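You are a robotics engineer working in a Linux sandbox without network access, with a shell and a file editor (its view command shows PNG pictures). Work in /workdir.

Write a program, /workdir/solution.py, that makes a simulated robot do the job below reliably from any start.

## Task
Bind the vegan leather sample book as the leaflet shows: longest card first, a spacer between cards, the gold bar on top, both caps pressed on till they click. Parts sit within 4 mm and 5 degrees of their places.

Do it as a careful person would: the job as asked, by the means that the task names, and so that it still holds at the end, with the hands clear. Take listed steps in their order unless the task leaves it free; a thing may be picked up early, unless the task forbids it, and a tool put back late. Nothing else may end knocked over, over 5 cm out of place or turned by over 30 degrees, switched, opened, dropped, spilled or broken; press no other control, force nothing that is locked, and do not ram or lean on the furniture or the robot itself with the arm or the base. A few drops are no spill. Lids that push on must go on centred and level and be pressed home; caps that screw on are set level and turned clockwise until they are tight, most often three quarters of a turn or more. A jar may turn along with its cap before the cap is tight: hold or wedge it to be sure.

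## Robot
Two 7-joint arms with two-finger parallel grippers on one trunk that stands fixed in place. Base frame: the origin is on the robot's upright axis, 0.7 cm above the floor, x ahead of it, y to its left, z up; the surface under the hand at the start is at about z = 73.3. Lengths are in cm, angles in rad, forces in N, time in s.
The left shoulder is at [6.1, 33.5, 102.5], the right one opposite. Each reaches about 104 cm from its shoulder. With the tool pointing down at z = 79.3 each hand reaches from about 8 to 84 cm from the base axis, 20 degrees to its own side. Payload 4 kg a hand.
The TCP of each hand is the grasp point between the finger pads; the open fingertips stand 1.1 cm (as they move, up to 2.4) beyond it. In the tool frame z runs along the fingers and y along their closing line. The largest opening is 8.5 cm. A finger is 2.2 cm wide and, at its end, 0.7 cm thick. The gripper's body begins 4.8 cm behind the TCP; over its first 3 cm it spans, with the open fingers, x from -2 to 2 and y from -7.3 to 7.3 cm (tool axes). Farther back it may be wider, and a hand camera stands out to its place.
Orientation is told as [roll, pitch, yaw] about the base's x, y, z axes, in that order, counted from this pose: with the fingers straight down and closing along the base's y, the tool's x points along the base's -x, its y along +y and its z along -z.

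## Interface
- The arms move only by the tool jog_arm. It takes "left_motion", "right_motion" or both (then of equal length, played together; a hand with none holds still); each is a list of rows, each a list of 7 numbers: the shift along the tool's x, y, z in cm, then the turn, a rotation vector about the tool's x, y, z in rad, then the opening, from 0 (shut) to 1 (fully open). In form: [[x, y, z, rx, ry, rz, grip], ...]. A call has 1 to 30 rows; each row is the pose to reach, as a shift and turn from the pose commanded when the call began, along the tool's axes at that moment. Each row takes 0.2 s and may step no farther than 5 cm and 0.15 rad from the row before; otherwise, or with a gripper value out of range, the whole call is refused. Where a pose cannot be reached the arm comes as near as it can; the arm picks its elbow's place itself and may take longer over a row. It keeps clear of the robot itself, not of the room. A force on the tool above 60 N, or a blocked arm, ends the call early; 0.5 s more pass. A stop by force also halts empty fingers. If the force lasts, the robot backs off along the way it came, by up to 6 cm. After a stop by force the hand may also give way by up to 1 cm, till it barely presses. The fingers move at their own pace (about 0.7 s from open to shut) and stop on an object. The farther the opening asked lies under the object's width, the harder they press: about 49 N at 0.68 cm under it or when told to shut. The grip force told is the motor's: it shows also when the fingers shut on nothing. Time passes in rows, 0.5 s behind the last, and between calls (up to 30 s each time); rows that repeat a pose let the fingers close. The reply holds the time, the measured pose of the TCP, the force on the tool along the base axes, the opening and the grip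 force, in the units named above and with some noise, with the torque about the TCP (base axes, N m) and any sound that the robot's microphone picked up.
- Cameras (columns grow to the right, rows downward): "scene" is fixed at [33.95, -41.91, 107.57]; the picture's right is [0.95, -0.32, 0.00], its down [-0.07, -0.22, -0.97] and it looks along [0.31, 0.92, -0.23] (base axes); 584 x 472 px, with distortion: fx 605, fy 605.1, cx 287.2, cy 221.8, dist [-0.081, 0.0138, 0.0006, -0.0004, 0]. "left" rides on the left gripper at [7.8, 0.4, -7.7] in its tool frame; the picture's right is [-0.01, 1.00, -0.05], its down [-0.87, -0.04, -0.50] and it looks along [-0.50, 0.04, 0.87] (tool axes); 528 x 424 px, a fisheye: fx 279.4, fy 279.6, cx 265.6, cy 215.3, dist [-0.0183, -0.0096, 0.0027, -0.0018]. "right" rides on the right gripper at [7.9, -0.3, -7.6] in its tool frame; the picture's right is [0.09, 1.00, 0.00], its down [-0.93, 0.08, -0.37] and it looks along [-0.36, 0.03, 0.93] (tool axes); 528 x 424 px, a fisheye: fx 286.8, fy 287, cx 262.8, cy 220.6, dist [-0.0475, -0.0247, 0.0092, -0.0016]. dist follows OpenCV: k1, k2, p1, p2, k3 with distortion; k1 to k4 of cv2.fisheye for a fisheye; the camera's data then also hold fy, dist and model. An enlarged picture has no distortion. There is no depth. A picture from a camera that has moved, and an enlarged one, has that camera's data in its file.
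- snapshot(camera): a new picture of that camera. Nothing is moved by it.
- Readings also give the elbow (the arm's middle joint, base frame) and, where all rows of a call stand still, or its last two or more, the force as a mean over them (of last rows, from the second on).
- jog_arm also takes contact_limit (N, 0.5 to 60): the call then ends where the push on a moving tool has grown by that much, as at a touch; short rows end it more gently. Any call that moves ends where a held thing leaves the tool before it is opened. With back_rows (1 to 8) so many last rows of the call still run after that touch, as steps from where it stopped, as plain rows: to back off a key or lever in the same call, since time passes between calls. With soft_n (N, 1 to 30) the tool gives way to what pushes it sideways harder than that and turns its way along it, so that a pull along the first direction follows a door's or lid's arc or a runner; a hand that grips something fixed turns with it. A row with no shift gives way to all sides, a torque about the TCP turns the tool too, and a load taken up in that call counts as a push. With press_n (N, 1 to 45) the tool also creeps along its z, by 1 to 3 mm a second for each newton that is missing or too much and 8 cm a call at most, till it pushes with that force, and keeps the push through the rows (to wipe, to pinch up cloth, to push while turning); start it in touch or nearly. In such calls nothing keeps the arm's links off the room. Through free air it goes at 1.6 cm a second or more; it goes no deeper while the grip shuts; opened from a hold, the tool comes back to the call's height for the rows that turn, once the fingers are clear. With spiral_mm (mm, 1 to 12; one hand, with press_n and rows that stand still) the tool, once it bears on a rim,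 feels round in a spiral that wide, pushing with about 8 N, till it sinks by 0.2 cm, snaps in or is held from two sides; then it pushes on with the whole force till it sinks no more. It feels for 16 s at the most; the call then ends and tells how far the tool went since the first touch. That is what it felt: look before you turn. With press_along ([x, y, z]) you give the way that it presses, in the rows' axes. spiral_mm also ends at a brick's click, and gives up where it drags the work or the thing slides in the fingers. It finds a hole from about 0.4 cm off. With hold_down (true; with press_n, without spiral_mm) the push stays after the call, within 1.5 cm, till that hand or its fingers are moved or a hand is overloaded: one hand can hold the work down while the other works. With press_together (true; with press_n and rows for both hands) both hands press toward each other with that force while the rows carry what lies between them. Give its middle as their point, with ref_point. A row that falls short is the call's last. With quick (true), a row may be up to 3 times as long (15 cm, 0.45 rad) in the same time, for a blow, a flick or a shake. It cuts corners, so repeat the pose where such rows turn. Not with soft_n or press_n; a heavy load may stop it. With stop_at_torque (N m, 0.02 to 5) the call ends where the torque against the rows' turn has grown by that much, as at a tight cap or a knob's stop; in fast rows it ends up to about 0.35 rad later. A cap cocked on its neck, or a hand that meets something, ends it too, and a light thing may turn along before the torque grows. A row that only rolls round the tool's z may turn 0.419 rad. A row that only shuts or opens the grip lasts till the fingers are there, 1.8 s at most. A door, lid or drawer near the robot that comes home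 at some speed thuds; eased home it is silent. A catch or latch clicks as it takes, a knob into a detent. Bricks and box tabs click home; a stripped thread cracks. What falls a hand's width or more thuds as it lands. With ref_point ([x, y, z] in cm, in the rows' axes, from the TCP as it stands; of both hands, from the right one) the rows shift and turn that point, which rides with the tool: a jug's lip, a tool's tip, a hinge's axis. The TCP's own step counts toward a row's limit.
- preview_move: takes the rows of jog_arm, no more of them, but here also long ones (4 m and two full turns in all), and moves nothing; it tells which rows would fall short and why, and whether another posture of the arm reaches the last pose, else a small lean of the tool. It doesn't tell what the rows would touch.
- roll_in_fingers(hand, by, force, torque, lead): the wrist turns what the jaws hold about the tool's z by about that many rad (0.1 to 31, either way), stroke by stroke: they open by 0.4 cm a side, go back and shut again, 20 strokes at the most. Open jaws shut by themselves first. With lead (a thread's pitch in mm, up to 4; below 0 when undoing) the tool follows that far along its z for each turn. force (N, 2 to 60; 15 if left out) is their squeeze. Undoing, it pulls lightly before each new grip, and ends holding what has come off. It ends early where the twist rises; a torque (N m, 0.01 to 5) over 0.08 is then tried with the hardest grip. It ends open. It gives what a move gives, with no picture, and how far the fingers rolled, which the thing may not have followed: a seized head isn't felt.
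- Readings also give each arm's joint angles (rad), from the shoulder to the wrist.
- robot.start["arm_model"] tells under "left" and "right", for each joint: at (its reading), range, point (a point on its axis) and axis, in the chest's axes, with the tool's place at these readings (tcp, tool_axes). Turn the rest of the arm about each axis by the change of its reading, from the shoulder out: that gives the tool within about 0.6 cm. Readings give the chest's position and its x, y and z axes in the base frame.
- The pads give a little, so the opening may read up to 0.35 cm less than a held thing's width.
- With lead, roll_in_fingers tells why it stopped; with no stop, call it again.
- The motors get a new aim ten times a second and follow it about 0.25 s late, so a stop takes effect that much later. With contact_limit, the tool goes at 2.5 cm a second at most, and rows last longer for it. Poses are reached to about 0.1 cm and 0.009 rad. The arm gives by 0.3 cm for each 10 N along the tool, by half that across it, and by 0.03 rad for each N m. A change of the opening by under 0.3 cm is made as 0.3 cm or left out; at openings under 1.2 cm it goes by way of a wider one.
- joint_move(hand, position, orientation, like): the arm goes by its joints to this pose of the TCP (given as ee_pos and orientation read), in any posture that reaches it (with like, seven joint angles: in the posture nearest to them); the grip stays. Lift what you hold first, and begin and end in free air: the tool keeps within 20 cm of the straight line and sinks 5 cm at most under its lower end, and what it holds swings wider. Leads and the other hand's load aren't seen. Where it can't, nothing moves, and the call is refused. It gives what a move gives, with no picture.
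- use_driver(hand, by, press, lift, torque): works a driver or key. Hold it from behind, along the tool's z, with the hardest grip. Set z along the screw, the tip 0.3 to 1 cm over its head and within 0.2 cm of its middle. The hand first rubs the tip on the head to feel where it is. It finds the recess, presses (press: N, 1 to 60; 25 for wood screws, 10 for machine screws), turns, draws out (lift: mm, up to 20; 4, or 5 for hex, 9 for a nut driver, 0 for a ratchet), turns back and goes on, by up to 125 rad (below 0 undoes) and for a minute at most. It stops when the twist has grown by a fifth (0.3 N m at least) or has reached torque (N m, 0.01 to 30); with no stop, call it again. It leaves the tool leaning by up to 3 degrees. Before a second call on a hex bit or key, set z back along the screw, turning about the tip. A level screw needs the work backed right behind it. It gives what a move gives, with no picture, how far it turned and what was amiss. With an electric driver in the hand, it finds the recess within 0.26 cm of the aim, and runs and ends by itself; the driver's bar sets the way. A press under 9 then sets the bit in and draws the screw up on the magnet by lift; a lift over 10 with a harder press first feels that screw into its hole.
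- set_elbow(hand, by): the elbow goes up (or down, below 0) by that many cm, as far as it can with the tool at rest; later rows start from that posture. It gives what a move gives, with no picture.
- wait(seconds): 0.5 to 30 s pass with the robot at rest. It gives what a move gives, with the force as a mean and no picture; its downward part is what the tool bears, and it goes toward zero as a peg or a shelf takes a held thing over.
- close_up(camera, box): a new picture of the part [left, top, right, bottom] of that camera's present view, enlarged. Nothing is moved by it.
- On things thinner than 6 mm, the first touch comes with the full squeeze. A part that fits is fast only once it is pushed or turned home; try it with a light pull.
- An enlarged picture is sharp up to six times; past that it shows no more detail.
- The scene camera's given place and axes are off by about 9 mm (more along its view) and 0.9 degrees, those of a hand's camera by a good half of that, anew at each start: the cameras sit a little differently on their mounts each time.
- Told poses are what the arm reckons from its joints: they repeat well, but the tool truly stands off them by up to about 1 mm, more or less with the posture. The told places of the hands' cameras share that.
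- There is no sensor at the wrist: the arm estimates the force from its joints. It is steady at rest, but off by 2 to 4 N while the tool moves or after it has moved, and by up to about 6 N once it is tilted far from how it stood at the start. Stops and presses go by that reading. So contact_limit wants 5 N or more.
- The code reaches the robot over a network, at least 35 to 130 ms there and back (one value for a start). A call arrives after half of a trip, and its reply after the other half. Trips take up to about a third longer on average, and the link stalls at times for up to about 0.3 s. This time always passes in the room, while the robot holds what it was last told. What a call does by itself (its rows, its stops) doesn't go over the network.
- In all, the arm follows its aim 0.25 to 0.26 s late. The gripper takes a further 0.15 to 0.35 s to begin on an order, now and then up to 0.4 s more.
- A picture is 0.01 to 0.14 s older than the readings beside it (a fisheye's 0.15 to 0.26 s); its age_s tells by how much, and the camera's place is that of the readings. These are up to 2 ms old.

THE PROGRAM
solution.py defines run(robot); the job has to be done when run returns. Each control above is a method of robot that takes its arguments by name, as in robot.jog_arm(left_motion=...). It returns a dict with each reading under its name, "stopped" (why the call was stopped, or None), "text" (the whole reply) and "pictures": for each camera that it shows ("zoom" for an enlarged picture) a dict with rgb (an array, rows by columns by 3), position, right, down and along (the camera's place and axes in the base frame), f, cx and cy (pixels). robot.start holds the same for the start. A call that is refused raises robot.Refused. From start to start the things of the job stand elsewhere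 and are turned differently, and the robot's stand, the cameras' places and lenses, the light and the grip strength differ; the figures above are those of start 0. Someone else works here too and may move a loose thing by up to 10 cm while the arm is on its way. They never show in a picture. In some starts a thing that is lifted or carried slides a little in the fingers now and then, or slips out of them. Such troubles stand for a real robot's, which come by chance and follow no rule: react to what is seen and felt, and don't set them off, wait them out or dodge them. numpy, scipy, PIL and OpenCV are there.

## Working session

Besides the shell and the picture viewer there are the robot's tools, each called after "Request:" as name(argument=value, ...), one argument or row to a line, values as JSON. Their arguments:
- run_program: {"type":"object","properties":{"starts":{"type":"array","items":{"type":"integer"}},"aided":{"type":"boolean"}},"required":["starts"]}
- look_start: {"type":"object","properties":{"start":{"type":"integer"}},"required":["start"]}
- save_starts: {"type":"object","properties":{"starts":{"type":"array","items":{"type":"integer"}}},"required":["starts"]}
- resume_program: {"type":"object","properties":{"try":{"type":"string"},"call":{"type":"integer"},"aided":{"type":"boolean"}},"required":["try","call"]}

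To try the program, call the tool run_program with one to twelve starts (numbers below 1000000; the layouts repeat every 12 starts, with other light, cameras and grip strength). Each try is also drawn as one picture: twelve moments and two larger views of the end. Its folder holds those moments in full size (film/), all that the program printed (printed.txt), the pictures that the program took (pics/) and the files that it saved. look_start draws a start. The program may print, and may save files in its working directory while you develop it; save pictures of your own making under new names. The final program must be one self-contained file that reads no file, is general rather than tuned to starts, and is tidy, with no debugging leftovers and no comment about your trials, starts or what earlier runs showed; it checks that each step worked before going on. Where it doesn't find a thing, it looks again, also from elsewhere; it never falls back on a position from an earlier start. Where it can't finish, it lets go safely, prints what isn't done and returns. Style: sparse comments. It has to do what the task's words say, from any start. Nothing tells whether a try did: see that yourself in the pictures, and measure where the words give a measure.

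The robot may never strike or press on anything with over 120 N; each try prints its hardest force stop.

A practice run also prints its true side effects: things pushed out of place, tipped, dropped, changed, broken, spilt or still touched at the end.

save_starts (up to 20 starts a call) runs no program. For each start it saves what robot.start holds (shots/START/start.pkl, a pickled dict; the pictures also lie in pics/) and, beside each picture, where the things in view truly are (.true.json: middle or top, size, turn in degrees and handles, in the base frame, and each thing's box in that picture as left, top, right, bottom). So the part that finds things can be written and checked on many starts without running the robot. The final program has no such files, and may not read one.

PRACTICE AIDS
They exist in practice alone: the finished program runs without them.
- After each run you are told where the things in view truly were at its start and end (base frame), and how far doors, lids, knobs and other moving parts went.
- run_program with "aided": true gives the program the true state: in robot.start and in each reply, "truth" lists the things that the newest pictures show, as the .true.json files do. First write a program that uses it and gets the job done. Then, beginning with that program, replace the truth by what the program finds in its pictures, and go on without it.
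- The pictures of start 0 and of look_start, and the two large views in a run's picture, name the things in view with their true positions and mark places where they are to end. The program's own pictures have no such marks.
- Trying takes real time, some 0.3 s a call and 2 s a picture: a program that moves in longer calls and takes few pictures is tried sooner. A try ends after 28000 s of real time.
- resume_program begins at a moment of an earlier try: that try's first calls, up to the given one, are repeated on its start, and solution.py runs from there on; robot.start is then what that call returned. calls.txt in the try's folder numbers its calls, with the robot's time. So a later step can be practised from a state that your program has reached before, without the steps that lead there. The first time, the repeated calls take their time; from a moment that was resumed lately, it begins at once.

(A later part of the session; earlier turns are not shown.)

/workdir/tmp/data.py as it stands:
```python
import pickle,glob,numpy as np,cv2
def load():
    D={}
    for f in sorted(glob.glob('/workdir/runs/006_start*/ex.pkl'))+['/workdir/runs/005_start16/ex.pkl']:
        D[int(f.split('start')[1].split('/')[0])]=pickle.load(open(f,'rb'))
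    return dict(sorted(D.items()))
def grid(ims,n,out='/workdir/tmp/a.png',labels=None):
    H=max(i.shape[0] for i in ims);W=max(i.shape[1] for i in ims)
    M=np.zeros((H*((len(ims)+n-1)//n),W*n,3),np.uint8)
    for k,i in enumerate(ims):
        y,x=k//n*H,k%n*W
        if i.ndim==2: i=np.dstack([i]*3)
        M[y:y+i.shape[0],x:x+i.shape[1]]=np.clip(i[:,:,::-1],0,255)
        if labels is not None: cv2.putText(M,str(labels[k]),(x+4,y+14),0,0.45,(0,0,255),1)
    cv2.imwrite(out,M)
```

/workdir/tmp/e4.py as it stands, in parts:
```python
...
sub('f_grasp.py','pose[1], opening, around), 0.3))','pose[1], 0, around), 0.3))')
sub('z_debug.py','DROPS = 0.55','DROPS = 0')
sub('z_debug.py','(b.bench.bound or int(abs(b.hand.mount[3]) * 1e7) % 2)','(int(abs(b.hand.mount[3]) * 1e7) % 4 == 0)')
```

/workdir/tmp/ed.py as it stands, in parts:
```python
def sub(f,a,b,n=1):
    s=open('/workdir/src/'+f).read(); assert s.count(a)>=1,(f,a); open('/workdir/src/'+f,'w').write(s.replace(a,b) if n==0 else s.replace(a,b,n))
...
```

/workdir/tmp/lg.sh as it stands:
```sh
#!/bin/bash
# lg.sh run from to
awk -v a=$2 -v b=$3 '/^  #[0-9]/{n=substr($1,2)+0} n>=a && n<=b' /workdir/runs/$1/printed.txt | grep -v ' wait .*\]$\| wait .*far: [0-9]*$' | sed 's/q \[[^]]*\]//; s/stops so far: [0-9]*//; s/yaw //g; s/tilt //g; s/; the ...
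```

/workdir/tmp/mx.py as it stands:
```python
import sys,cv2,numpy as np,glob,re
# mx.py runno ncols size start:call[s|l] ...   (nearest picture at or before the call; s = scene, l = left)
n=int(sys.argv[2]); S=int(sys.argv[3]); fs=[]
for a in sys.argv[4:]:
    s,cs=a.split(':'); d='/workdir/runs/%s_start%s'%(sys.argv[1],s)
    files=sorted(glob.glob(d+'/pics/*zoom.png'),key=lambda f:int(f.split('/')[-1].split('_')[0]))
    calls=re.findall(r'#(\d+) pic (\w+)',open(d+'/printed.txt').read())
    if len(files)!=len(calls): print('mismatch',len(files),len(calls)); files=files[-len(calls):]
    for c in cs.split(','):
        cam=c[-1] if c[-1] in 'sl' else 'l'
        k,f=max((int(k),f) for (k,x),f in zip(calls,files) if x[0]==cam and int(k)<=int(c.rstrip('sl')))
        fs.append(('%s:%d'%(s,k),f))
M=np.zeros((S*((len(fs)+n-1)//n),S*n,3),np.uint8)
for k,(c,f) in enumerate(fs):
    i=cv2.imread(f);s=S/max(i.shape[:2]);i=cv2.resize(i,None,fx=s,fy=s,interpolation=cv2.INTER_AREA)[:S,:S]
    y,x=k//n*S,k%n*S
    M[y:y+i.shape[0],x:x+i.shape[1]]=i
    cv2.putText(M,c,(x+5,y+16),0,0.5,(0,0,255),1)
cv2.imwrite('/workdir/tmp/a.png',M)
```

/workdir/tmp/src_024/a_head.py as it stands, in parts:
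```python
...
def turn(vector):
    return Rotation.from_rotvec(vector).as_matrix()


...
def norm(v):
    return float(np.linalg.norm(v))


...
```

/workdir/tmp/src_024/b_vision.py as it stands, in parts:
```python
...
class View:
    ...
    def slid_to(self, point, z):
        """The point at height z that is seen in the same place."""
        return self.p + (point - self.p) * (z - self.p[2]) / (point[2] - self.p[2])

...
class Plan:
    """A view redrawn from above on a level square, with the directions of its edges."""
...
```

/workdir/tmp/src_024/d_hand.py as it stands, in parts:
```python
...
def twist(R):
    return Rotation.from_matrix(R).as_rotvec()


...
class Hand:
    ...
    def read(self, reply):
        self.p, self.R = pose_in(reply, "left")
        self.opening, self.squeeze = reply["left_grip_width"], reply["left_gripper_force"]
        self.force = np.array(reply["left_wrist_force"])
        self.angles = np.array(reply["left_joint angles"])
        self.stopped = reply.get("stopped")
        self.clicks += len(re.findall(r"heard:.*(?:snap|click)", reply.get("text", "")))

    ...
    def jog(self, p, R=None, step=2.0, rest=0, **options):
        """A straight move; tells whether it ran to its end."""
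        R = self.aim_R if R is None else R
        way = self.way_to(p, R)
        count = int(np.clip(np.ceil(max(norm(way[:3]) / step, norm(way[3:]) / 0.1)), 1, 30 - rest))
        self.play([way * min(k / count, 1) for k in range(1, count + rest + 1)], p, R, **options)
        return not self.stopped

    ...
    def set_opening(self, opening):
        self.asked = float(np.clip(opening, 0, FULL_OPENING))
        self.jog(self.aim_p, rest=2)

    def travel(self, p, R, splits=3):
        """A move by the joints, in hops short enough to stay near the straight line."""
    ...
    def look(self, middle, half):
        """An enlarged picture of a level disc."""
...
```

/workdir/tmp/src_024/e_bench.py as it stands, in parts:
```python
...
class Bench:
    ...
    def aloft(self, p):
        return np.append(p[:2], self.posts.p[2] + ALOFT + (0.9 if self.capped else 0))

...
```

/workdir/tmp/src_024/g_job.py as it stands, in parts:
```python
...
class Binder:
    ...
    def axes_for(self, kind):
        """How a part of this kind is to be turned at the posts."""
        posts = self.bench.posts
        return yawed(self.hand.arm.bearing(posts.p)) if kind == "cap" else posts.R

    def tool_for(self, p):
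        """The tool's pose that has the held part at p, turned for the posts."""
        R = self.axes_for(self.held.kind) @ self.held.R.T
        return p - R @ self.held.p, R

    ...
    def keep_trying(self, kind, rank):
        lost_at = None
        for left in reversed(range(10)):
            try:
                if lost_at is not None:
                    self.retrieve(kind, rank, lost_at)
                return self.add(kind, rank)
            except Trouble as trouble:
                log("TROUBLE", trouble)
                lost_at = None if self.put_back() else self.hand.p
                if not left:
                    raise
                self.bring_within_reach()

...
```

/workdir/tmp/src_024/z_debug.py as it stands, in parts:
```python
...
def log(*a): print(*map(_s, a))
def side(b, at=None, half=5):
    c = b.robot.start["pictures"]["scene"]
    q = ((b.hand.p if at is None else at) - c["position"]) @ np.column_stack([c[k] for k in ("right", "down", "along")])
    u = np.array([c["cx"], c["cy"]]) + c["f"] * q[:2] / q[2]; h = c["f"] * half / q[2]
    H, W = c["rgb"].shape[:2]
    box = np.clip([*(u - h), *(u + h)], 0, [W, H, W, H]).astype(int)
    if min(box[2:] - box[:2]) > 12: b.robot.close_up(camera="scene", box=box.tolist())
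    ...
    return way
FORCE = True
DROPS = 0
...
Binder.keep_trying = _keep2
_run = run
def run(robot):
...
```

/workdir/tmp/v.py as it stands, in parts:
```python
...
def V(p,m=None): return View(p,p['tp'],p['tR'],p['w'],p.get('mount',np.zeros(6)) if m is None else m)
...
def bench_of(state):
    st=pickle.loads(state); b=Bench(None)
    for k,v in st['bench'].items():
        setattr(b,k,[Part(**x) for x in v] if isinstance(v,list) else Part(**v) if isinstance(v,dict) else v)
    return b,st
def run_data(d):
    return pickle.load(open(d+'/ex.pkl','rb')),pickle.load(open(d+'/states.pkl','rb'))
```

Request:
run_program(
  starts=[102,103,104],
)

```text
start 102: the program ran to its end; ended at 768 s after 539 calls; force stops 0; side effects: none; picture: runs/025_start102/film.png
truly, at the start (base frame, cm): sample book base middle [74.8, 40.9, 77.4], turned -75.0 degrees; cork sample card middle [70.9, 65.2, 75.6], turned -93.0 degrees; spacer strip middle [53.0, 50.8, 75.6], turned -5.0 degrees; vinyl sample card middle [70.4, 24.3, 75.6], turned -100.0 degrees; spacer strip middle [52.4, 46.3, 75.6], turned 177.0 degrees; pineapple sample card middle [69.5, 15.0, 75.6], turned -100.0 degrees; spacer strip middle [52.0, 41.4, 75.6], turned -173.0 degrees; grape sample card middle [72.4, 55.8, 75.6], turned -93.0 degrees; spacer strip middle [52.0, 36.6, 75.6], turned -20.0 degrees; cactus sample card middle [55.7, 26.8, 75.6], turned -100.0 degrees; spacer strip middle [59.7, 50.2, 75.6], turned 174.0 degrees; mushroom sample card middle [57.3, 65.9, 75.6], turned -93.0 degrees; spacer strip middle [59.2, 45.5, 75.6], turned 168.0 degrees; algae sample card middle [55.4, 17.4, 75.6], turned -100.0 degrees; spacer strip middle [58.9, 40.3, 75.6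], turned -2.0 degrees; apple sample card middle [58.1, 56.5, 75.6], turned -93.0 degrees
truly, at the end (base frame, cm): sample book base middle [74.9, 41.0, 77.4], turned -74.0 degrees; cork sample card middle [74.8, 41.1, 75.8], turned -74.0 degrees; spacer strip middle [80.8, 42.7, 76.4], turned -74.0 degrees; vinyl sample card middle [75.4, 41.2, 76.3], turned -74.0 degrees; spacer strip middle [80.9, 42.7, 79.1], turned 105.0 degrees; pineapple sample card middle [76.0, 41.4, 76.8], turned -74.0 degrees; spacer strip middle [80.9, 42.7, 77.5], turned 105.0 degrees; grape sample card middle [76.5, 41.5, 77.3], turned -75.0 degrees; spacer strip middle [80.8, 42.8, 75.9], turned -74.0 degrees; cactus sample card middle [77.2, 41.7, 77.8], turned -75.0 degrees; spacer strip middle [80.8, 42.8, 77.0], turned 106.0 degrees; mushroom sample card middle [77.8, 41.9, 78.4], turned -75.0 degrees; spacer strip middle [80.9, 42.7, 78.5], turned 105.0 degrees; algae sample card middle [78.4, 42.1, 78.9], turned -75.0 degrees; spacer strip middle [80.9, 42.7, 78.0], turned -75.0 degrees; apple sample card middle [79.0, 42.2, 79.4], turned -76.0 degrees
The book is bound and both caps have clicked.

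start 103: the program ran to its end; ended at 776 s after 538 calls; force stops 0; side effects: none; picture: runs/025_start103/film.png
truly, at the start (base frame, cm): sample book base middle [76.4, 45.9, 77.4], turned -165.0 degrees; cork sample card middle [68.5, 75.3, 75.7], turned -81.0 degrees; spacer strip middle [49.4, 53.2, 75.5], turned -155.0 degrees; vinyl sample card middle [65.5, 31.1, 75.7], turned -85.0 degrees; spacer strip middle [50.5, 47.7, 75.5], turned -168.0 degrees; pineapple sample card middle [66.9, 22.0, 75.7], turned -85.0 degrees; spacer strip middle [51.2, 43.6, 75.5], turned 19.0 degrees; grape sample card middle [71.9, 66.6, 75.7], turned -81.0 degrees; spacer strip middle [52.6, 38.6, 75.5], turned -11.0 degrees; cactus sample card middle [49.2, 29.7, 75.7], turned -85.0 degrees; spacer strip middle [57.0, 55.0, 75.5], turned 178.0 degrees; mushroom sample card middle [53.7, 73.0, 75.7], turned -81.0 degrees; spacer strip middle [57.8, 50.0, 75.5], turned -176.0 degrees; algae sample card middle [51.3, 20.7, 75.7], turned -85.0 degrees; spacer strip middle [58.8, 45.0, 75.5], turned 13.0 degrees; apple sample card middle [56.4, 64.2, 75.7], turned -81.0 degrees
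truly, at the end (base frame, cm): sample book base middle [76.1, 45.9, 77.4], turned -167.0 degrees; cork sample card middle [76.1, 46.0, 75.8], turned -167.0 degrees; spacer strip middle [77.5, 39.8, 78.0], turned -167.0 degrees; vinyl sample card middle [76.2, 45.4, 76.3], turned -167.0 degrees; spacer strip middle [77.5, 39.8, 77.0], turned -167.0 degrees; pineapple sample card middle [76.3, 44.7, 76.8], turned -167.0 degrees; spacer strip middle [77.5, 39.8, 76.4], turned 13.0 degrees; grape sample card middle [76.5, 44.2, 77.3], turned -167.0 degrees; spacer strip middle [77.4, 39.8, 79.1], turned 13.0 degrees; cactus sample card middle [76.7, 43.5, 77.9], turned -167.0 degrees; spacer strip middle [77.5, 39.8, 78.6], turned -167.0 degrees; mushroom sample card middle [76.7, 42.9, 78.4], turned -167.0 degrees; spacer strip middle [77.5, 39.8, 77.5], turned -167.0 degrees; algae sample card middle [76.9, 42.3, 78.9], turned -167.0 degrees; spacer strip middle [77.5, 39.8, 75.9], turned 13.0 degrees; apple sample card middle [77.1, 41.7, 79.5], turned -167.0 degrees
The book is bound and both caps have clicked.

start 104: the program ran to its end; ended at 767 s after 533 calls; force stops 0; side effects: none; picture: runs/025_start104/film.png
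truly, at the start (base frame, cm): sample book base middle [71.4, 50.2, 78.6], turned -175.0 degrees; cork sample card middle [67.0, 73.2, 76.9], turned -93.0 degrees; spacer strip middle [45.3, 54.8, 76.8], turned 24.0 degrees; vinyl sample card middle [69.1, 35.5, 76.9], turned -80.0 degrees; spacer strip middle [47.3, 50.3, 76.8], turned 14.0 degrees; pineapple sample card middle [71.3, 27.1, 76.9], turned -80.0 degrees; spacer strip middle [49.1, 44.6, 76.8], turned 20.0 degrees; grape sample card middle [68.5, 64.5, 76.9], turned -93.0 degrees; spacer strip middle [50.9, 39.7, 76.8], turned 18.0 degrees; cactus sample card middle [53.9, 32.8, 76.9], turned -80.0 degrees; spacer strip middle [51.6, 57.6, 76.8], turned -163.0 degrees; mushroom sample card middle [52.8, 73.9, 76.9], turned -93.0 degrees; spacer strip middle [53.7, 52.6, 76.8], turned 41.0 degrees; algae sample card middle [56.6, 24.5, 76.9], turned -80.0 degrees; spacer strip middle [55.7, 47.2, 76.8], turned -137.0 degrees; apple sample card middle [53.7, 65.2, 76.9], turned -93.0 degrees
truly, at the end (base frame, cm): sample book base middle [71.3, 50.1, 78.6], turned -176.0 degrees; cork sample card middle [71.3, 50.2, 77.0], turned -176.0 degrees; spacer strip middle [71.7, 43.9, 79.7], turned 4.0 degrees; vinyl sample card middle [71.3, 49.6, 77.5], turned -176.0 degrees; spacer strip middle [71.7, 43.9, 79.2], turned 3.0 degrees; pineapple sample card middle [71.3, 48.9, 78.0], turned -176.0 degrees; spacer strip middle [71.7, 43.9, 77.6], turned 3.0 degrees; grape sample card middle [71.5, 48.3, 78.5], turned -176.0 degrees; spacer strip middle [71.7, 43.9, 78.2], turned 4.0 degrees; cactus sample card middle [71.5, 47.8, 79.1], turned -176.0 degrees; spacer strip middle [71.7, 43.9, 80.3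], turned -176.0 degrees; mushroom sample card middle [71.5, 47.1, 79.6], turned -176.0 degrees; spacer strip middle [71.7, 43.9, 78.7], turned 4.0 degrees; algae sample card middle [71.5, 46.5, 80.1], turned -176.0 degrees; spacer strip middle [71.7, 43.9, 77.1], turned -176.0 degrees; apple sample card middle [71.6, 45.9, 80.7], turned -176.0 degrees
The book is bound and both caps have clicked.
```

```bash
cd /workdir && cat > tmp/slips.py <<'E'
import glob,re
n=0
for d in sorted(glob.glob('/workdir/runs/*_start*')):
    t=open(d+'/printed.txt').read(); cur=None; steps=t.count('=====')
    n+=steps
    for l in t.splitlines():
        if l.startswith('====='): cur=l[6:]
        if 'joint_move' in l and 'held thing left' in l: print(d[-12:],cur,l[:70])
print('steps',n)
E
python3 tmp/slips.py; cat tmp/exp_head.py | head -30
```

```text
/019_start53 cap   #590 joint_move [56.41, 41.3, 84.9] F [0.7, 2.5, -0.6] w 0.0 45.7 q 
/019_start56 card 3   #258 joint_move [70.83, 60.85, 85.26] F [-0.5, -1.6, 1.8] w 5.21 0.1
/019_start60 bar 7   #522 joint_move [68.74, 31.37, 83.73] F [-0.8, -1.4, -1.0] w 5.25 0.
/022_start78 spacer 2   #197 joint_move [58.9, 44.3, 84.04] F [0.2, -0.4, -0.7] w 5.17 0.1 q
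/023_start86 spacer 5   #660 joint_move [65.31, 39.66, 84.7] F [-0.1, 1.4, 2.0] w 1.71 0.0 q
/023_start88 spacer 3   #678 joint_move [68.19, 31.85, 85.84] F [-0.5, -1.7, -0.9] w 1.73 0.
steps 888
import numpy as np
from scipy.spatial.transform import Rotation
np.set_printoptions(suppress=True, precision=3, linewidth=200)
FD=np.diag([-1.,1,-1]);UP=np.array([0,0,1.])
def pose(r): return np.array(r["left_ee_pos"],float), Rotation.from_euler("xyz",r["left_orientation"]).as_matrix()@FD
tw=lambda R:Rotation.from_matrix(R).as_rotvec()
tn=lambda v:Rotation.from_rotvec(v).as_matrix()
class H:
    def __init__(s,robot):
        s.robot=robot; s.p0,s.R0=pose(robot.start); s.ap,s.aR=s.p0.copy(),s.R0.copy(); s.p,s.R=s.p0,s.R0; s.g=0
    def go(s,q,S=None,n=1,rest=0,g=None,say=True,**k):
        S=s.aR if S is None else S
        if g is not None: s.g=g/8.5
        way=np.concatenate([s.aR.T@(q-s.ap),tw(s.aR.T@S)])
        r=s.robot.jog_arm(left_motion=[[*map(float,way*min(1,t/n)),s.g] for t in range(1,n+rest+1)],**k)
        s.ap,s.aR=q,S; s.p,s.R=pose(r); s.r=r
        odd=[l for l in r["text"].splitlines() if not l.startswith(("left","right","chest","clock"))]
        if say or odd: print("aim",s.ap-s.p0,"at",s.p-s.p0,tw(s.R@s.R0.T),r["left_wrist_force"],r["left_grip_width"],r["left_gripper_force"],odd)
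        if r["stopped"]: s.ap,s.aR=s.p,s.R
        return r
    def press(s,N=9):
        p0,R0=s.ap.copy(),s.aR.copy()
        for k in range(N):
            r=s.go(s.ap-0.5*UP+(p0-s.p)*[1,1,0]+np.array([-0.12,0,0])*(k>0),tn(0.7*tw(R0@s.R.T))@s.aR)
            if r["stopped"] or "snap" in r["text"]: break
        s.go(p0,R0,n=3)
```

```bash
cd /workdir/tmp && python3 ev.py 019 3000 | grep '^53' | rev | cut -c1-200 | rev; ./lg.sh 024_start92 460 464 130; cat > e5.py <<'E'
from ed import *
sub('z_debug.py','_run = run','''CAPTEST = 6
def _captest(b):
    hand, bench = b.hand, b.bench
    rng = np.random.default_rng(int(abs(hand.mount[3]) * 1e7))
    def press_on(hole):
        back = 6
        p, R = b.tool_for(bench.posts.at(hole) - back * b.axes_for("cap")[:, 0]); p = bench.aloft(p)
        p0, R0 = hand.p, hand.R
        at = lambda t: (p0 + t * (p - p0), turn(t * twist(R @ R0.T)) @ R0)
        t = rng.uniform(0.0, 0.6)
        hand.travel(*at(t))
        hand.asked = hand.opening + 0.5
        hand.jog(at(t + 2.5 / norm(p - p0))[0], step=1.0, rest=2)
        log("DROP", t)
        b.held = None; hand.set_opening(6.5)
        hand.look(np.append(hand.p[:2], bench.table_z), 12); side(b, np.append(hand.p[:2], bench.table_z), 10)
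        bench.parts = [q for q in bench.parts if q.kind != "cap"]
    b.press_on = press_on
    for k in range(CAPTEST):
        log("=====", "cap", k)
        b.keep_trying("cap", -1)
if CAPTEST: Binder.bind = _captest
_run = run''')
sub('z_debug.py','FORCE = True','FORCE = False')
E
python3 e5.py; cd ..; sed -i 's/reversed(range(10))/reversed(range(2))/' src/g_job.py; ./build.sh; sed -i 's/reversed(range(2))/reversed(range(10))/' src/g_job.py
```

```text
 #460 jog_arm [57.46, 42.62, 80.37] F [2.5, 1.5, -2.3] w 6.24 0.0 
 #461 jog_arm [57.45, 42.64, 78.51] F [2.6, -0.3, -1.5] w 6.24 0.1 
 #462 jog_arm [57.45, 42.64, 78.54] F [2.6, -0.3, -1.7] w 5.35 16.6 
 #463 jog_arm [57.42, 42.62, 84.46] F [0.8, 0.0, -3.3] w 5.04 0.1 stopped in row 6 : the held thing left the tool
 #464 jog_arm [57.42, 42.63, 85.85] F [0.4, 1.3, -3.0] w 5.04 0.1 
TROUBLE it slipped out of the fingers
draw 0
lean 0.349bash: rev: command not found
bash: rev: command not found
```

Request:
run_program(
  starts=[105,106,107,108],
)

```text
start 105: the program ran to its end; ended at 189 s after 118 calls; force stops 0; side effects: none; picture: runs/026_start105/film.png
truly, at the start (base frame, cm): sample book base middle [66.9, 51.9, 77.3], turned -103.0 degrees; cork sample card middle [69.9, 78.5, 75.7], turned -91.0 degrees; spacer strip middle [43.1, 58.9, 75.5], turned 9.0 degrees; vinyl sample card middle [70.2, 34.7, 75.7], turned -84.0 degrees; spacer strip middle [42.8, 53.7, 75.5], turned -12.0 degrees; pineapple sample card middle [71.8, 25.1, 75.7], turned -84.0 degrees; spacer strip middle [42.3, 48.7, 75.5], turned -7.0 degrees; grape sample card middle [71.6, 68.8, 75.7], turned -91.0 degrees; spacer strip middle [42.3, 43.8, 75.5], turned -4.0 degrees; cactus sample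 card middle [55.7, 33.3, 75.7], turned -84.0 degrees; spacer strip middle [50.6, 58.4, 75.5], turned -173.0 degrees; mushroom sample card middle [56.6, 78.7, 75.7], turned -91.0 degrees; spacer strip middle [50.4, 53.3, 75.5], turned 24.0 degrees; algae sample card middle [57.9, 23.7, 75.7], turned -84.0 degrees; spacer strip middle [49.3, 48.5, 75.5], turned -176.0 degrees; apple sample card middle [57.6, 69.0, 75.7], turned -91.0 degrees
truly, at the end (base frame, cm): sample book base middle [70.3, 44.0, 77.3], turned -80.0 degrees; cork sample card middle [69.9, 78.5, 75.7], turned -91.0 degrees; spacer strip middle [43.1, 58.9, 75.5], turned 9.0 degrees; vinyl sample card middle [70.2, 34.7, 75.7], turned -84.0 degrees; spacer strip middle [42.8, 53.7, 75.5], turned -12.0 degrees; pineapple sample card middle [71.8, 25.1, 75.7], turned -84.0 degrees; spacer strip middle [42.3, 48.7, 75.5], turned -7.0 degrees; grape sample card middle [71.6, 68.8, 75.7], turned -91.0 degrees; spacer strip middle [42.3, 43.8, 75.5], turned -4.0 degrees; cactus sample card middle [55.7, 33.3, 75.7], turned -84.0 degrees; spacer strip middle [50.6, 58.4, 75.5], turned -173.0 degrees; mushroom sample card middle [56.6, 78.7, 75.7], turned -91.0 degrees; spacer strip middle [50.4, 53.3, 75.5], turned 24.0 degrees; algae sample card middle [57.9, 23.7, 75.7], turned -84.0 degrees; spacer strip middle [49.3, 48.5, 75.5], turned -176.0 degrees; apple sample card middle [57.6, 69.0, 75.7], turned -91.0 degrees

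start 106: the program ran to its end; ended at 186 s after 107 calls; force stops 0; side effects: sb cap1 was dropped, not set down; picture: runs/026_start106/film.png
truly, at the start (base frame, cm): sample book base middle [68.4, 55.4, 78.4], turned -86.0 degrees; cork sample card middle [70.0, 79.2, 76.4], turned -86.0 degrees; spacer strip middle [43.8, 58.4, 76.4], turned -172.0 degrees; vinyl sample card middle [69.3, 38.4, 76.4], turned -84.0 degrees; spacer strip middle [43.8, 53.2, 76.4], turned 174.0 degrees; pineapple sample card middle [70.8, 29.7, 76.4], turned -84.0 degrees; spacer strip middle [44.4, 48.5, 76.4], turned 2.0 degrees; grape sample card middle [72.5, 70.5, 76.4], turned -86.0 degrees; spacer strip middle [44.6, 44.3, 76.4], turned 170.0 degrees; cactus sample card middle [54.5, 37.0, 76.4], turned -84.0 degrees; spacer strip middle [50.9, 58.4, 76.4], turned 178.0 degrees; mushroom sample card middle [56.4, 78.2, 76.4], turned -86.0 degrees; spacer strip middle [51.4, 54.3, 76.4], turned 2.0 degrees; algae sample card middle [56.6, 28.3, 76.4], turned -84.0 degrees; spacer strip middle [51.5, 49.3, 76.4], turned 5.0 degrees; apple sample card middle [58.2, 69.5, 76.4], turned -86.0 degrees
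truly, at the end (base frame, cm): sample book base middle [68.4, 55.4, 78.4], turned -86.0 degrees; cork sample card middle [70.0, 79.2, 76.4], turned -86.0 degrees; spacer strip middle [43.8, 58.4, 76.4], turned -172.0 degrees; vinyl sample card middle [69.3, 38.4, 76.4], turned -84.0 degrees; spacer strip middle [43.8, 53.2, 76.4], turned 174.0 degrees; pineapple sample card middle [70.8, 29.7, 76.4], turned -84.0 degrees; spacer strip middle [44.4, 48.5, 76.4], turned 2.0 degrees; grape sample card middle [72.5, 70.5, 76.4], turned -86.0 degrees; spacer strip middle [44.6, 44.3, 76.4], turned 170.0 degrees; cactus sample card middle [54.5, 37.0, 76.4], turned -84.0 degrees; spacer strip middle [50.9, 58.4, 76.4], turned 178.0 degrees; mushroom sample card middle [56.4, 78.2, 76.4], turned -86.0 degrees; spacer strip middle [51.4, 54.3, 76.4], turned 2.0 degrees; algae sample card middle [56.6, 28.3, 76.4], turned -84.0 degrees; spacer strip middle [51.5, 49.3, 76.4], turned 5.0 degrees; apple sample card middle [58.2, 69.5, 76.4], turned -86.0 degrees

start 107: the program ran to its end; ended at 178 s after 109 calls; force stops 0; side effects: none; picture: runs/026_start107/film.png
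truly, at the start (base frame, cm): sample book base middle [70.0, 46.5, 78.0], turned -101.0 degrees; cork sample card middle [64.7, 73.6, 76.6], turned -96.0 degrees; spacer strip middle [45.8, 53.8, 76.3], turned 11.0 degrees; vinyl sample card middle [68.6, 31.7, 76.6], turned -87.0 degrees; spacer strip middle [46.9, 49.1, 76.3], turned 14.0 degrees; pineapple sample card middle [69.6, 22.3, 76.6], turned -87.0 degrees; spacer strip middle [48.1, 43.6, 76.3], turned -157.0 degrees; grape sample card middle [65.5, 64.0, 76.6], turned -96.0 degrees; spacer strip middle [48.3, 38.3, 76.3], turned 20.0 degrees; cactus sample card middle [53.9, 31.0, 76.6], turned -87.0 degrees; spacer strip middle [53.1, 54.9, 76.3], turned -10.0 degrees; mushroom sample card middle [51.3, 75.1, 76.6], turned -96.0 degrees; spacer strip middle [53.8, 50.1, 76.3], turned 32.0 degrees; algae sample card middle [55.5, 21.7, 76.6], turned -87.0 degrees; spacer strip middle [55.6, 44.9, 76.3], turned 35.0 degrees; apple sample card middle [51.5, 65.6, 76.6], turned -96.0 degrees
truly, at the end (base frame, cm): sample book base middle [70.0, 46.5, 78.0], turned -101.0 degrees; cork sample card middle [64.7, 73.6, 76.6], turned -96.0 degrees; spacer strip middle [45.8, 53.8, 76.3], turned 11.0 degrees; vinyl sample card middle [68.6, 31.7, 76.6], turned -87.0 degrees; spacer strip middle [46.9, 49.1, 76.3], turned 14.0 degrees; pineapple sample card middle [69.6, 22.3, 76.6], turned -87.0 degrees; spacer strip middle [48.1, 43.6, 76.3], turned -157.0 degrees; grape sample card middle [65.5, 64.0, 76.6], turned -96.0 degrees; spacer strip middle [48.3, 38.3, 76.3], turned 20.0 degrees; cactus sample card middle [53.9, 31.0, 76.6], turned -87.0 degrees; spacer strip middle [53.1, 54.9, 76.3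], turned -10.0 degrees; mushroom sample card middle [51.3, 75.1, 76.6], turned -96.0 degrees; spacer strip middle [53.8, 50.1, 76.3], turned 32.0 degrees; algae sample card middle [55.5, 21.7, 76.6], turned -87.0 degrees; spacer strip middle [55.6, 44.9, 76.3], turned 35.0 degrees; apple sample card middle [51.5, 65.6, 76.6], turned -96.0 degrees

start 108: the program ran to its end; ended at 159 s after 106 calls; force stops 0; side effects: none; picture: runs/026_start108/film.png
truly, at the start (base frame, cm): sample book base middle [80.7, 35.2, 76.9], turned -86.0 degrees; cork sample card middle [74.2, 61.5, 75.3], turned -111.0 degrees; spacer strip middle [60.4, 45.5, 75.2], turned -23.0 degrees; vinyl sample card middle [71.4, 20.1, 75.3], turned -107.0 degrees; spacer strip middle [58.8, 41.4, 75.2], turned -16.0 degrees; pineapple sample card middle [69.3, 11.1, 75.3], turned -107.0 degrees; spacer strip middle [57.0, 37.3, 75.2], turned -11.0 degrees; grape sample card middle [72.7, 52.2, 75.3], turned -111.0 degrees; spacer strip middle [55.4, 32.4, 75.2], turned 174.0 degrees; cactus sample card middle [57.1, 24.5, 75.3], turned -107.0 degrees; spacer strip middle [67.2, 42.8, 75.2], turned -12.0 degrees; mushroom sample card middle [61.4, 66.4, 75.3], turned -111.0 degrees; spacer strip middle [65.0, 38.4, 75.2], turned 164.0 degrees; algae sample card middle [55.6, 15.3, 75.3], turned -107.0 degrees; spacer strip middle [63.4, 33.9, 75.2], turned 147.0 degrees; apple sample card middle [59.2, 57.4, 75.3], turned -111.0 degrees
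truly, at the end (base frame, cm): sample book base middle [80.7, 35.2, 76.9], turned -86.0 degrees; cork sample card middle [74.2, 61.5, 75.3], turned -111.0 degrees; spacer strip middle [60.4, 45.5, 75.2], turned -23.0 degrees; vinyl sample card middle [71.4, 20.1, 75.3], turned -107.0 degrees; spacer strip middle [58.8, 41.4, 75.2], turned -16.0 degrees; pineapple sample card middle [69.3, 11.1, 75.3], turned -107.0 degrees; spacer strip middle [57.0, 37.3, 75.2], turned -11.0 degrees; grape sample card middle [72.7, 52.2, 75.3], turned -111.0 degrees; spacer strip middle [55.4, 32.4, 75.2], turned 174.0 degrees; cactus sample card middle [57.1, 24.5, 75.3], turned -107.0 degrees; spacer strip middle [67.2, 42.8, 75.2], turned -12.0 degrees; mushroom sample card middle [61.4, 66.4, 75.3], turned -111.0 degrees; spacer strip middle [65.0, 38.4, 75.2], turned 164.0 degrees; algae sample card middle [55.6, 15.3, 75.3], turned -107.0 degrees; spacer strip middle [63.4, 33.9, 75.2], turned 147.0 degrees; apple sample card middle [59.2, 57.4, 75.3], turned -111.0 degrees
```

```bash
cd /workdir/tmp && python3 ev.py 026 300; cat > dropviews.py <<'E'
import re,glob,sys,os
a=[]
for d in sorted(glob.glob('/workdir/runs/%s_start*'%sys.argv[1])):
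    t=open(d+'/printed.txt').read()
    c=re.findall(r'DROP.*?#(\d+) pic left',t,re.S)
    if c: a.append(d.split('start')[1]+':'+','.join(c))
os.system('python3 mx.py %s 5 280 %s'%(sys.argv[1],' '.join(a)))
E
python3 dropviews.py 026
```

```text
105 118 |cap0 96:thud 96:DROP0.1 |cap1 117:Stopped at the card 1: it did not stay where
106 107 |cap0 63:DROP0.2 |cap1 88:DROP0.3 |cap2 105:NT 105:notfound 106:Stopped at the card 1: it was not found. Not
107 109 |cap0 63:DROP0.0 |cap1 86:DROP0.1 |cap2 108:Stopped at the card 1: it did not stay where
108 106 |cap0 62:DROP0.5 |cap1 86:DROP0.0 |cap2 105:Stopped at the card 1: it did not stay where
```

View /workdir/tmp/a.png

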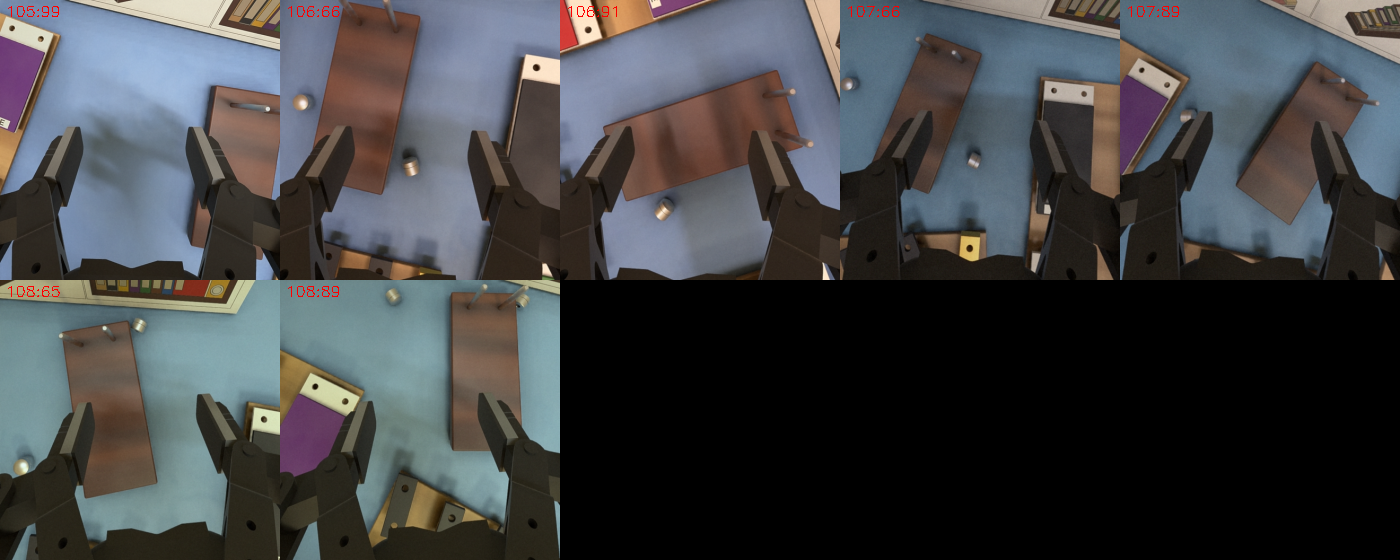

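```bash
cd /workdir/tmp && python3 mx.py 026 4 340 105:117 107:108,80 108:105,80 106:80,105,67s && ./lg.sh 026_start108 89 105 150 | grep -v 'joint_m\|jog_arm'
```

```text
 #89 pic left 20
 #90 pic scene 21
===== cap 2
TROUBLE it was not found
draw 0
lean 0.524
 #94 pic left 21
 #97 pic left 22
stock <card6 [58.09 14.5 75.19] -16.9 0.1 0.2 s0.985 q1.00>
stock <card5 [64.4 65.29 75.26] -21.0 0.0 0.1 s0.985 q0.96>
stock <spacer [55.32 32.49 75.17] 84.2 -0.0 0.0 s0.985 q0.95>
stock <card2 [74.41 10.09 75.92] -16.8 1.5 -0.0 s0.985 q0.99>
stock <spacer [64.87 38.32 75.05] 73.6 0.2 -0.1 s0.985 q0.95>
stock <card4 [60.82 23.33 75.44] -17.4 0.2 0.5 s0.985 q0.78>
stock <bar [61.53 29.51 75.39] 84.4 0.2 -0.0 s0.985 q1.00>
stock <spacer [56.89 37.32 75.32] 78.7 -0.3 -0.0 s0.985 q1.00>
stock <card7 [61. 56.82 75.22] -20.5 -0.2 0.5 s0.985 q1.00>
stock <card3 [76.92 50.67 75.29] -20.8 -0.4 0.1 s0.985 q1.00>
stock <card1 [77.11 18.18 75.26] -16.9 0.1 -0.1 s0.985 q1.00>
stock <card0 [80.23 59.24 75.36] -20.8 -0.5 -0.1 s0.985 q0.99>
stock <spacer [58.71 41.3 75.17] 74.6 0.1 -0.1 s0.985 q0.99>
stock <spacer [60.2 45.46 74.99] 66.6 0.1 -0.1 s0.985 q0.98>
stock <spacer [67.26 42.77 75.32] 77.5 0.0 -0.1 s0.985 q0.98>
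stock <spacer [63.29 33.93 75.08] 57.2 0.0 -0.0 s0.985 q0.92>
stock <cap [87.89 45.69 74.49] -34.5 -0.0 0.0 s0.985 q0.78>
stock <cap [88.61 31.16 74.49] -4.4 0.0 -0.0 s0.985 q0.72>
 #100 pic left 23
seen <cap [87.93 45.6 74.49] -2.9 0.0 0.0 s0.985 q0.73>
 #103 pic left 24
close <cap [87.92 45.57 74.49] 16.0 0.0 0.0 s0.983 q0.50>
TROUBLE it did not stay where it was seen
Stopped at the card 1: it did not stay where it was seen. Not done: card 1, spacer, card 2, spacer, card 3, spacer, card 4, spacer, card 5, spacer, ca
```

View /workdir/tmp/a.png

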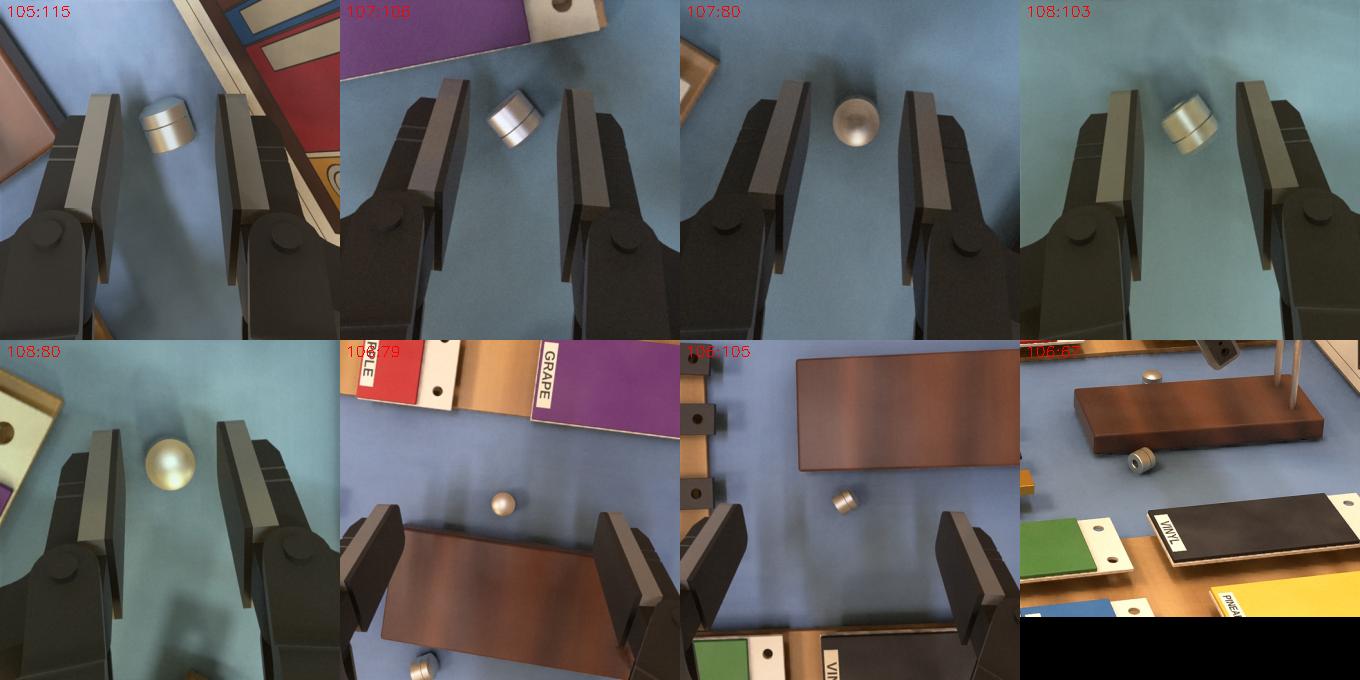

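```bash
cd /workdir/tmp && cat > t12.py <<'E'
from v import *
import re
ims=[]
for s in (105,107,108):
    d='/workdir/runs/026_start%d'%s
    shots,states=run_data(d); t=open(d+'/printed.txt').read()
    p=np.array(re.findall(r'close <cap \[([^\]]*)\]',t)[-1].split(),float); b,_=bench_of(states[max(states)])
    for k in (-1,-2):
        v=V(shots[k]); m=v.slid_to(p,b.table_z+0.75*b.scale) if k==-1 else m
        print(s,b.scale,v.p-m)
        im=np.clip(Plan(v,m,1.4*b.scale,120/b.scale).image,0,255).astype(np.uint8)[::-1,::-1]
        ims.append(cv2.resize(im,(336,336)))
im=cv2.imread(sorted(glob.glob('/workdir/runs/024_start96/pics/*zoom.png'))[-1])[...,::-1]; h=im.shape[0]
ims+= [cv2.resize(im[:h//2,h//4:3*h//4],(336,336))]
im=cv2.imread(sorted(glob.glob('/workdir/runs/024_start97/pics/*zoom.png'))[-1])[...,::-1]; h=im.shape[0]
ims+= [cv2.resize(im[h//8:5*h//8,h//4:3*h//4],(336,336))]
cv2.imwrite('a.png',np.vstack([np.hstack(ims[::2]),np.hstack(ims[1::2])])[...,::-1])
E
python3 t12.py
```

```text
105 0.9594317658281856 [ 1.455  2.585 15.416]
105 0.9594317658281856 [ 1.426  2.575 21.126]
107 0.9307892168751736 [ 0.952  2.679 15.182]
107 0.9307892168751736 [ 0.303  2.896 20.593]
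108 0.9853676775330413 [ 2.686  0.756 16.038]
108 0.9853676775330413 [ 2.676  0.846 21.938]
```

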